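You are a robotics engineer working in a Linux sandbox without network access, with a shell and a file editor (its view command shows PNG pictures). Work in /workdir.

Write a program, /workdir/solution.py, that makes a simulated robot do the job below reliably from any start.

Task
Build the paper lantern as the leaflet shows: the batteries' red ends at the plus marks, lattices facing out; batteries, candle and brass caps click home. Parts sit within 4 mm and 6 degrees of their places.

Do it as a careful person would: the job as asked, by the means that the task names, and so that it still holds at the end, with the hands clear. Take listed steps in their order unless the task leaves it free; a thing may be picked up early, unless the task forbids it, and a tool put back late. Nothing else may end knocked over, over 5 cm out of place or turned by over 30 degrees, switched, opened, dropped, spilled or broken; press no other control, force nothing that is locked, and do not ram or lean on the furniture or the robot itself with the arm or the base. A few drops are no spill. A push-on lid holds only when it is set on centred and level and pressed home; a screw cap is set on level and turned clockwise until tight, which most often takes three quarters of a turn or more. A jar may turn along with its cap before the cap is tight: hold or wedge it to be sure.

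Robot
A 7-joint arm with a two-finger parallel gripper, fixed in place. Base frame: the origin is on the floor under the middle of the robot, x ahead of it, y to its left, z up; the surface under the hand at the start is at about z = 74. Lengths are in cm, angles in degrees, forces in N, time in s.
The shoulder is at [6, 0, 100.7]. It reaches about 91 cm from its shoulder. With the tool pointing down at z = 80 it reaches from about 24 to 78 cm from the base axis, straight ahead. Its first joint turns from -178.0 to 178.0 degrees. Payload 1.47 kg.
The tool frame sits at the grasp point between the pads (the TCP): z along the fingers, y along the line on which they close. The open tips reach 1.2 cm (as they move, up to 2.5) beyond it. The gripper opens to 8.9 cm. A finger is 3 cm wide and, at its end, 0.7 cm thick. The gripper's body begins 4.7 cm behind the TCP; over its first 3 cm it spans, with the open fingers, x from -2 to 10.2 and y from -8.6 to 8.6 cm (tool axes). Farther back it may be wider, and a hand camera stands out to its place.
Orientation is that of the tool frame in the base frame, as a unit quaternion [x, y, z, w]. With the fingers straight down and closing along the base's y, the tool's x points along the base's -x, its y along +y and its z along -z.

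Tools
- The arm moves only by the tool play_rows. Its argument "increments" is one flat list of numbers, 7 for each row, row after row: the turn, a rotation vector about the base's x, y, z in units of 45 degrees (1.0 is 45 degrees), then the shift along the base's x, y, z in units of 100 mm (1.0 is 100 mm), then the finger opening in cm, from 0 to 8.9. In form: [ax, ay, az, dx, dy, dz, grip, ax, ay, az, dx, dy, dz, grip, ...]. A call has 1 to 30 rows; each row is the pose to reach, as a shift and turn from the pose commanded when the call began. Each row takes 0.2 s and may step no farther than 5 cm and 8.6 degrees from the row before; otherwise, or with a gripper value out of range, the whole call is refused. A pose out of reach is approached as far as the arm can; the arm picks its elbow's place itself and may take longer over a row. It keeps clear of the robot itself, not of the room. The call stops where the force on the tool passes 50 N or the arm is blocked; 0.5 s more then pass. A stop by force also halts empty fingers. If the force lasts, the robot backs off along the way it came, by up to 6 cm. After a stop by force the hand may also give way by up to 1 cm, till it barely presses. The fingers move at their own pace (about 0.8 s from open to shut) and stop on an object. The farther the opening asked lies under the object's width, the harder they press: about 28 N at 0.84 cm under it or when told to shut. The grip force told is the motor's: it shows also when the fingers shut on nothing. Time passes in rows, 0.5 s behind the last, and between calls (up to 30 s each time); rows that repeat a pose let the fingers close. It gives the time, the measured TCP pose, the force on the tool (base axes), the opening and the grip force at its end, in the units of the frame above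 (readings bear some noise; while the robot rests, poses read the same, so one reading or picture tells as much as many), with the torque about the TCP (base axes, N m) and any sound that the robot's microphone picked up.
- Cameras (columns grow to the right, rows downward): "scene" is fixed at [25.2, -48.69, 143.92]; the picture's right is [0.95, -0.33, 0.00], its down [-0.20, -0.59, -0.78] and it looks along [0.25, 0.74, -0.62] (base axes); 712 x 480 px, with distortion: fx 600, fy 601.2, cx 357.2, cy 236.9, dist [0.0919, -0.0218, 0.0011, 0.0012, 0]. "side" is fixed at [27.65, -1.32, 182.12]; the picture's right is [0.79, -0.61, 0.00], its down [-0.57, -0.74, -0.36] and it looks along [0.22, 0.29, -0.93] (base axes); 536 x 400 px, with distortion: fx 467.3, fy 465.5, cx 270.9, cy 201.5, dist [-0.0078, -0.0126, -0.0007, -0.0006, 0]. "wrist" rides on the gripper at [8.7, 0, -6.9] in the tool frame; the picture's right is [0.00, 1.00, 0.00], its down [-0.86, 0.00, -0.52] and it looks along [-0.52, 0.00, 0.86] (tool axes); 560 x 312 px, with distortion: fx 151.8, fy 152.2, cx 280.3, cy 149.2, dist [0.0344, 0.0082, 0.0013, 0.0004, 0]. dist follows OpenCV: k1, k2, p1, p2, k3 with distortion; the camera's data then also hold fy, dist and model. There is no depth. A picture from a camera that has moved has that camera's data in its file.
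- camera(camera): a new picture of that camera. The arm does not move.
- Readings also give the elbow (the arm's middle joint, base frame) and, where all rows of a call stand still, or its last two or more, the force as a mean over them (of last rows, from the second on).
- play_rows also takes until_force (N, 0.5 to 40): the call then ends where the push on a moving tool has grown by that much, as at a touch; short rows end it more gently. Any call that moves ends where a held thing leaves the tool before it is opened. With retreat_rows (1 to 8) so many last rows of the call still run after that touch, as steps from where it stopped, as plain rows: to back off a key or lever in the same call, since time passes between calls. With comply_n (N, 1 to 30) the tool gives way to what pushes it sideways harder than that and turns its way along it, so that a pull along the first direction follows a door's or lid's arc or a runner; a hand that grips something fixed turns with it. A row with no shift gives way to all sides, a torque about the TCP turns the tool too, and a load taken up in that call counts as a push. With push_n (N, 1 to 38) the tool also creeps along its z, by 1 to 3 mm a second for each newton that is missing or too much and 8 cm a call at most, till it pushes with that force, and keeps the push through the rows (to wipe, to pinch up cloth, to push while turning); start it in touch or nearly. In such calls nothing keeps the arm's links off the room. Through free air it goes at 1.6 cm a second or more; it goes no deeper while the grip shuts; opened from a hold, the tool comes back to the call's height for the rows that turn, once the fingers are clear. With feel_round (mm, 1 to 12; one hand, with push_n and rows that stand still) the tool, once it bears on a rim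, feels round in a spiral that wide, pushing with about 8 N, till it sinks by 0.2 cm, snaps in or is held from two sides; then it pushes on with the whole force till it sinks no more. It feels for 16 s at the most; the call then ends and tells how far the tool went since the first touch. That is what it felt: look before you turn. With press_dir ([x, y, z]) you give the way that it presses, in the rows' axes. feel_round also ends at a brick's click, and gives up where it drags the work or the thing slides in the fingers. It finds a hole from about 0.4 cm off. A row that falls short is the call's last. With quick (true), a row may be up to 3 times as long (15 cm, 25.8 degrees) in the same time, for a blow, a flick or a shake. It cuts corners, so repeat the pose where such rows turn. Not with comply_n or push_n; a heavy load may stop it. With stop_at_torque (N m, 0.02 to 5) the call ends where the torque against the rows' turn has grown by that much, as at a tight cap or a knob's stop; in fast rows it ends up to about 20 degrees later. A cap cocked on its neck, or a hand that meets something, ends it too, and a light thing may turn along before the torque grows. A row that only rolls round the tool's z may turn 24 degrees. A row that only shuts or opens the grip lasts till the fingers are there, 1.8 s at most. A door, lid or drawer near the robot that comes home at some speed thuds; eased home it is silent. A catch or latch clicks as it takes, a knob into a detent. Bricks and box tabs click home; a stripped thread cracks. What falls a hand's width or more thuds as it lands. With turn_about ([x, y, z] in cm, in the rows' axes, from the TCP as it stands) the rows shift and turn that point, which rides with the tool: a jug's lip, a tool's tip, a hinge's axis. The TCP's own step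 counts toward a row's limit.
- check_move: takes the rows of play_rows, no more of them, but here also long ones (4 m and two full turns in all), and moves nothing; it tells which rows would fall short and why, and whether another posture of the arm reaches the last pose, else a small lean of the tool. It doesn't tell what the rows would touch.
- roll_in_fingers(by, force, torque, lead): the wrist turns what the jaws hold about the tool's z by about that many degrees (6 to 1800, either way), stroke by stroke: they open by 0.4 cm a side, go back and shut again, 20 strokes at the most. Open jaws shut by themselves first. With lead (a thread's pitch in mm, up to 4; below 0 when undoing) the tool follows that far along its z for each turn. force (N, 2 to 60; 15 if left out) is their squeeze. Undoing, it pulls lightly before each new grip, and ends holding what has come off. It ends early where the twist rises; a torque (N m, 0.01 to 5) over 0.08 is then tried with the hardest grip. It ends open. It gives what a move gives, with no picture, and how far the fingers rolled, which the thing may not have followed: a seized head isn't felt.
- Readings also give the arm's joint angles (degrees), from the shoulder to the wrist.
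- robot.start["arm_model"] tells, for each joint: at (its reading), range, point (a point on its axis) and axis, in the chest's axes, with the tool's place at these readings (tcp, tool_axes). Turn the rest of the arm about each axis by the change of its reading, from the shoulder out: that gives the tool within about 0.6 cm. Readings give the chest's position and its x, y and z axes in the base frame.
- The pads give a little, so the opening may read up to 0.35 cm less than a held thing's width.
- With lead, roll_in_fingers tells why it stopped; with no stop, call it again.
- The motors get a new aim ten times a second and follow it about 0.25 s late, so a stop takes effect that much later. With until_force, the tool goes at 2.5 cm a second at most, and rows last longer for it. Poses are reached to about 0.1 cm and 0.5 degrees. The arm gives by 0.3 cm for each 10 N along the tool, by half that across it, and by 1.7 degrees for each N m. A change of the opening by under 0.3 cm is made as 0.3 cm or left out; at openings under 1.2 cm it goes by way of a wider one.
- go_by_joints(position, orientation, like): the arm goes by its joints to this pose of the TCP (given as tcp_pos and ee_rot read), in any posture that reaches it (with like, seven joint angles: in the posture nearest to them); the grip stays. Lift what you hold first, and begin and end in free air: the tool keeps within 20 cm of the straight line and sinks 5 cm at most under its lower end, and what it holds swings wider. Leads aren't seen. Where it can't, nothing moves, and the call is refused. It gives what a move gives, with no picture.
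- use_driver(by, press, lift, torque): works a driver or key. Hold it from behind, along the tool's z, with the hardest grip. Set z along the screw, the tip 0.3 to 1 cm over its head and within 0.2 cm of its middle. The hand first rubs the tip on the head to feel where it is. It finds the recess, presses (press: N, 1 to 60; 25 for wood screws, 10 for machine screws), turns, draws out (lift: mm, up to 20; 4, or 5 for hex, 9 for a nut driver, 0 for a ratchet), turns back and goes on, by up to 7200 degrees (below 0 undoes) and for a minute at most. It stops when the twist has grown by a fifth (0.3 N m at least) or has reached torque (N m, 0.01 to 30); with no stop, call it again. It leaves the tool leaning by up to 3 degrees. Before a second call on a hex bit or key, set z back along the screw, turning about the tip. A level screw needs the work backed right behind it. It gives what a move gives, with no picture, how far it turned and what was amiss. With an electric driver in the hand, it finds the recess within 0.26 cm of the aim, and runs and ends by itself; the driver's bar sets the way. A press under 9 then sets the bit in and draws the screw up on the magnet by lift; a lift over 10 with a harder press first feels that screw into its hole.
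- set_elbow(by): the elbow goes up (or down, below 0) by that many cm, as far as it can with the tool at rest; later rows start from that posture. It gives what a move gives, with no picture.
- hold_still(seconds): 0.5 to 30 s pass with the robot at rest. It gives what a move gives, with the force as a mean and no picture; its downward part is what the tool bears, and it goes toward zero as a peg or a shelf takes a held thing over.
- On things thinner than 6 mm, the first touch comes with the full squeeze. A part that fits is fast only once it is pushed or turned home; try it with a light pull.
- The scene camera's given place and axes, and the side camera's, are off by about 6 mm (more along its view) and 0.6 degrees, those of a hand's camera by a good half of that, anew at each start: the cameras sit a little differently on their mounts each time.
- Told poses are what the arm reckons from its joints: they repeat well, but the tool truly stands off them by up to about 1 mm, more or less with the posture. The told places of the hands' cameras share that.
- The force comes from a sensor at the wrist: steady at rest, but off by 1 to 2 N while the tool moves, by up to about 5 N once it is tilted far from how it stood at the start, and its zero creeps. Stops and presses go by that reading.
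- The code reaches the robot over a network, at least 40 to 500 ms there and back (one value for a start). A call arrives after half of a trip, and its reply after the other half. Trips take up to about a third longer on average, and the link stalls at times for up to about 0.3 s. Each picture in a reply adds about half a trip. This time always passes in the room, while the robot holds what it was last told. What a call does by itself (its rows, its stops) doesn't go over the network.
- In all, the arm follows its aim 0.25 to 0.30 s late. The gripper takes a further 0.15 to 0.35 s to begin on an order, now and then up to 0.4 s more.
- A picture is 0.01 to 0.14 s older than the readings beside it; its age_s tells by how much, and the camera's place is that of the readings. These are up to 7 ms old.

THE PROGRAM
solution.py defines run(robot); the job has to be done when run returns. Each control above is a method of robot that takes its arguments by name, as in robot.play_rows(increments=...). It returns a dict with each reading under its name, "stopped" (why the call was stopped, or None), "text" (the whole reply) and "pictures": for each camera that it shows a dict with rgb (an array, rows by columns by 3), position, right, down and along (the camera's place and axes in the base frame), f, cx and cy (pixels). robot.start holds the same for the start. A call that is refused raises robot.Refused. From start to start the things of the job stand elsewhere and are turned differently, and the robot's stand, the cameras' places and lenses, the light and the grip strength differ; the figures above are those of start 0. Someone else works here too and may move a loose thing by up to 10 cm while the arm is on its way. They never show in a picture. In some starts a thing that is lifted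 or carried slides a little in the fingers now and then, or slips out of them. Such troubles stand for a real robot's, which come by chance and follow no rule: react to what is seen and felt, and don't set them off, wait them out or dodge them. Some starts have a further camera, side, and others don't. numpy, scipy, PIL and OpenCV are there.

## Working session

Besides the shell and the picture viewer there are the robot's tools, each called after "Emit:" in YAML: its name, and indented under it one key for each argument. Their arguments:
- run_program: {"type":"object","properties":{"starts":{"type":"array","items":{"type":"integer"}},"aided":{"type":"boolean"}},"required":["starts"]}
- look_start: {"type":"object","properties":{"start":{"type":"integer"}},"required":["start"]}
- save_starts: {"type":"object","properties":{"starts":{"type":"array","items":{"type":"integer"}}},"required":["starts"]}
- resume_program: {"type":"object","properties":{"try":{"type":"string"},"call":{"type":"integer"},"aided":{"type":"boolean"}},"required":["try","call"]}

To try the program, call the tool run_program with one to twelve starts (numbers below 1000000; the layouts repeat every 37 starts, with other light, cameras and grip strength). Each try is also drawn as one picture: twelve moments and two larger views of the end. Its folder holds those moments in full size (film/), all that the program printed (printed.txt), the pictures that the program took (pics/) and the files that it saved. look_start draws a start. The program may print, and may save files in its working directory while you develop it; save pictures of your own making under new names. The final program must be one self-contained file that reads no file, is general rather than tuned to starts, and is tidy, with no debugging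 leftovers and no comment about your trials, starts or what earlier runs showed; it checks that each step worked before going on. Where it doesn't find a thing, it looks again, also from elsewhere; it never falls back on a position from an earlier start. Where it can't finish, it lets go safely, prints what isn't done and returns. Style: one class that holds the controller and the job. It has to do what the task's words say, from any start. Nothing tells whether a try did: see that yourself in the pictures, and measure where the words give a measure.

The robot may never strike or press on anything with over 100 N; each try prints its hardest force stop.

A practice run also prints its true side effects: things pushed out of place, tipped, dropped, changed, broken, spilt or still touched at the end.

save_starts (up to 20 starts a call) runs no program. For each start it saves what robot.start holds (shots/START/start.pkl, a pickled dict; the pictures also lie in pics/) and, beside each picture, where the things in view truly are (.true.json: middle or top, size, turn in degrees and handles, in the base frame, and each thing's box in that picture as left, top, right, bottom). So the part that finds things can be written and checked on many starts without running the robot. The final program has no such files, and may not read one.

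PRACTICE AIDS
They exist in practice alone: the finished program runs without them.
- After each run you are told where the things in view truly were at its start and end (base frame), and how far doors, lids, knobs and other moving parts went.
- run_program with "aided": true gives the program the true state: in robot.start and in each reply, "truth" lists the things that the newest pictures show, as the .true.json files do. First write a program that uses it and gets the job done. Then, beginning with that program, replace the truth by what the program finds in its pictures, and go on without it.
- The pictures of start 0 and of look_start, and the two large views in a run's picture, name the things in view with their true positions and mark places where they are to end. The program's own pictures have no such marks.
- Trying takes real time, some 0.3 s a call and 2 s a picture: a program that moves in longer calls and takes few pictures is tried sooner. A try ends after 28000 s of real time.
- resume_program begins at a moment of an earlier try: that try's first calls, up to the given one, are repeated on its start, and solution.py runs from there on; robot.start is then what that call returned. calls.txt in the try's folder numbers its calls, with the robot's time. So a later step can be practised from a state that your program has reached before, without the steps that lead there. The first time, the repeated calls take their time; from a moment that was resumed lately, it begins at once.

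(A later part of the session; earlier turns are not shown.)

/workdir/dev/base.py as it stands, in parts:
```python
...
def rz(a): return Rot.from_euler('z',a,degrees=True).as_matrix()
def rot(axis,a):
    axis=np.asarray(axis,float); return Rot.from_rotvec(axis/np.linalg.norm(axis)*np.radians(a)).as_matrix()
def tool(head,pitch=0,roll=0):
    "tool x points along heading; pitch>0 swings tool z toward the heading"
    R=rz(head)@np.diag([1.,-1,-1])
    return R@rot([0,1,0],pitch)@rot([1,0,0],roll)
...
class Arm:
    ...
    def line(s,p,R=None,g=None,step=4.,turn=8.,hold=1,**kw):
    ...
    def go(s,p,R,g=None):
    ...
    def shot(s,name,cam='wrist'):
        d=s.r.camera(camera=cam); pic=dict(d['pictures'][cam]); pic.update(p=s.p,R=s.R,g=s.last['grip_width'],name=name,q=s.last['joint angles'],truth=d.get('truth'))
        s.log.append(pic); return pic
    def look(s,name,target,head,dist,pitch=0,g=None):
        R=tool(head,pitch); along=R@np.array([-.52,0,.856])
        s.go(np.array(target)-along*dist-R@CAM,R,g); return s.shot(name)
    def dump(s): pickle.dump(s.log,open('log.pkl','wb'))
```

View /workdir/v/a.png

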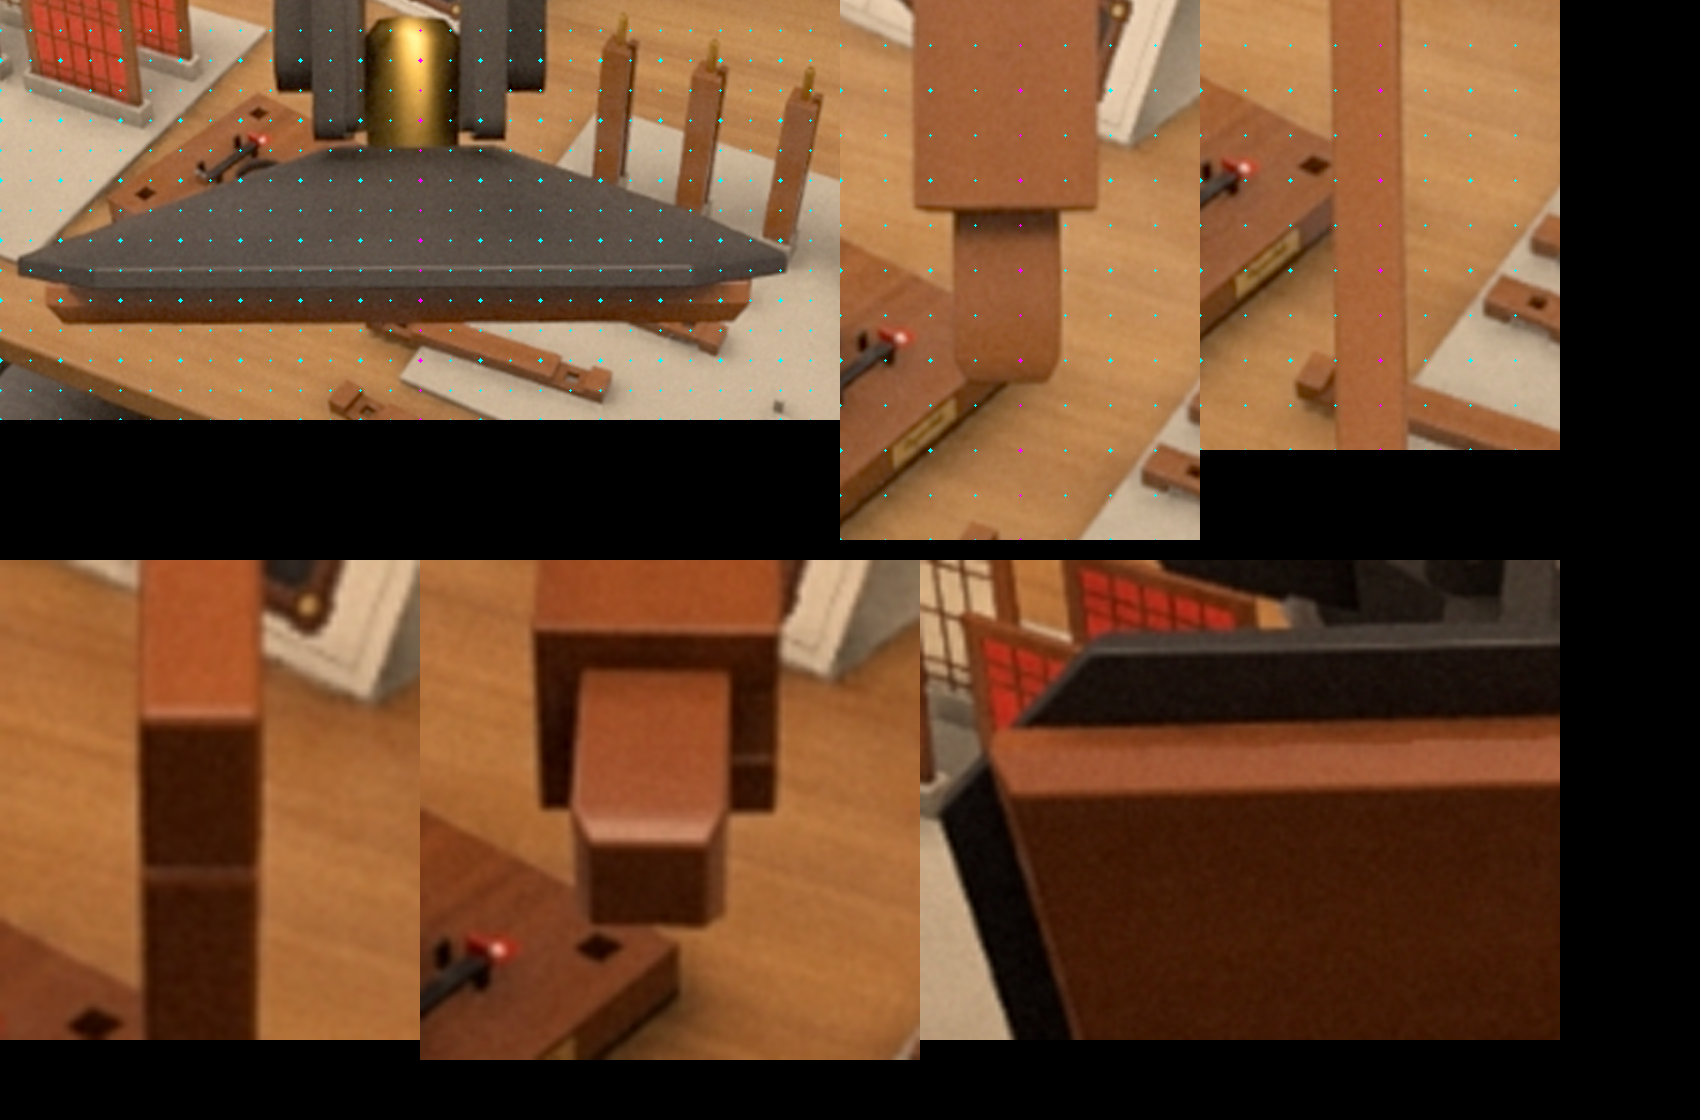

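View /workdir/v/b.png

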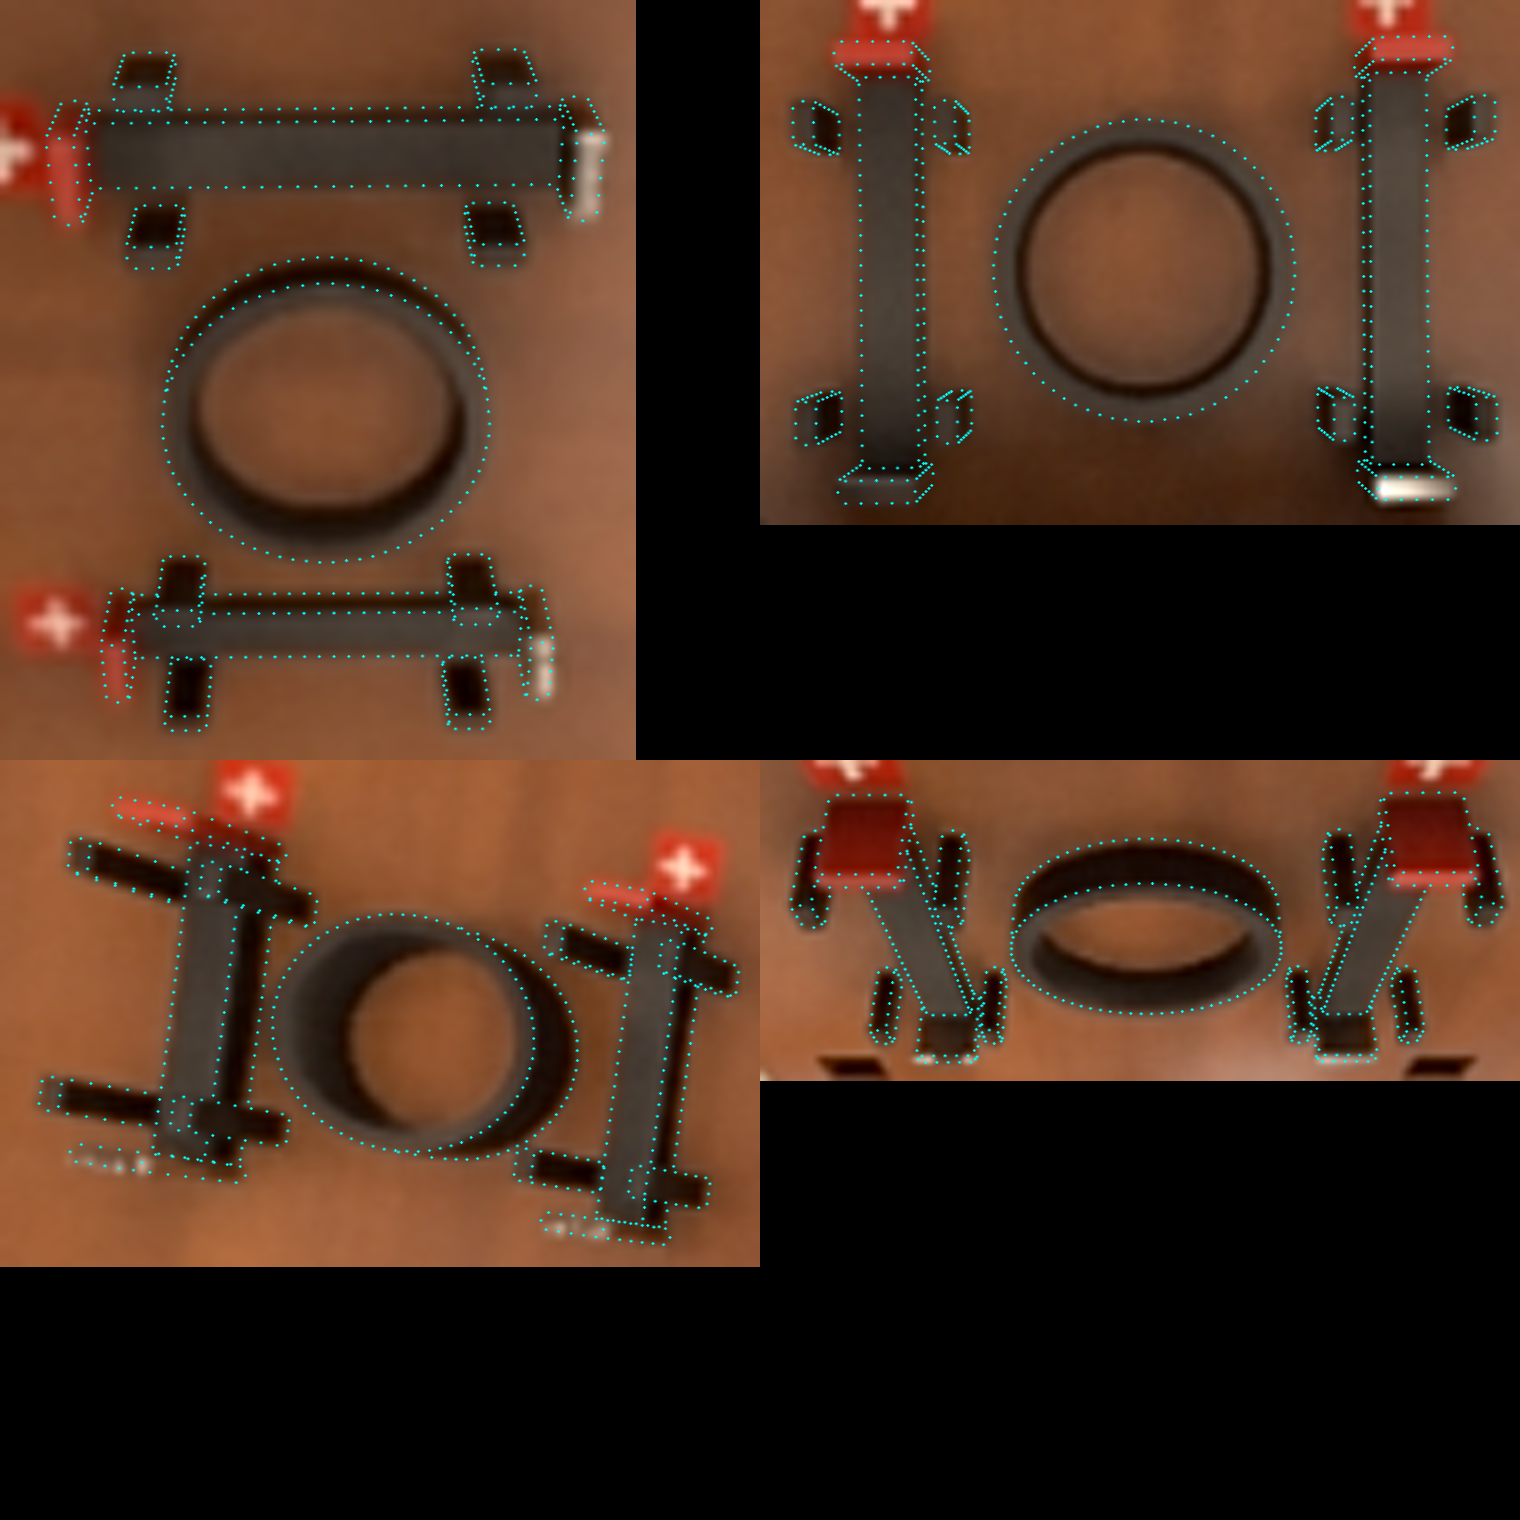

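```bash
cd /workdir
cat > dev/e4.py <<'E'
def run(robot):
    a=Arm(robot); T={}
    def learn(d):
        for t in d.get('truth') or []: T[t['name'],tuple(t['centre'])]=t
    learn(robot.start)
    def pol(az,r,z): return [6+r*np.cos(np.radians(az)),r*np.sin(np.radians(az)),z]
    a.line([a.p[0],a.p[1],110],g=8.9,hold=0)
    for az in (60,15,-30):
        a.go(pol(az,44,114),tool(az,20)); learn(a.shot('sweep'))
    c=lambda k:np.mean([t['centre'] for t in T.values() if k in t['name']],0)
    def frame(k):
        y=[t['yaw'] for t in T.values() if k in t['name']][0]; return c(k)*[1,1,0],rz(y),y
    o,R,y=frame('post')
    for u,v,h,p in ((10,-14,90,15),(-6,-16,45,10)):
        t=o+R@[u,v,0]; a.go(t+[0,0,99],tool(y+h,p)); a.shot('right')
    pl=c('plinth');pl[2]=76.8; az=np.degrees(np.arctan2(pl[1],pl[0]-6))
    a.go(pl+[0,0,20],tool(az-70))
    for h,d,p in ((-70,19,0),(10,20,20),(90,19,0)): a.look('plinth',pl,az+h,d,p)
    if int(abs(pl[0])*10)%4==0:
        p0=a.cp.copy();R0=a.cR.copy()
        for off in ([0,0,0],[.05,0,0],[.1,0,0],[.1,.05,0],[.1,.1,0],[0,0,0],[0,0,-1],[0,0,-2],[0,0,0]):
            d=a.line(p0+off,R0); print(off,np.round(a.p-a.cp,2),np.round(np.degrees(Rot.from_matrix(a.R@R0.T).as_rotvec()),2),d['time'])
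        for k in (.2,.4,0):
            d=a.line(p0,rot([1,1,0],k)@R0); print(k,np.round(a.p-a.cp,2),np.round(np.degrees(Rot.from_matrix(a.R@a.cR.T).as_rotvec()),2),d['time'])
    a.line(pl+[0,0,20],hold=0)
    o,R,y=frame('panel')
    for u,v,h,p in ((6,-12,150,10),(-9,-13,90,15),(-6,0,0,10)):
        t=o+R@[u,v,0]; a.go(t+[0,0,96],tool(y+h,p)); a.shot('left')
    for p in a.log: p['truth']=list(T.values())
    a.dump()
E
cat dev/base.py dev/e4.py > solution.py
```

```text
(no output)
```

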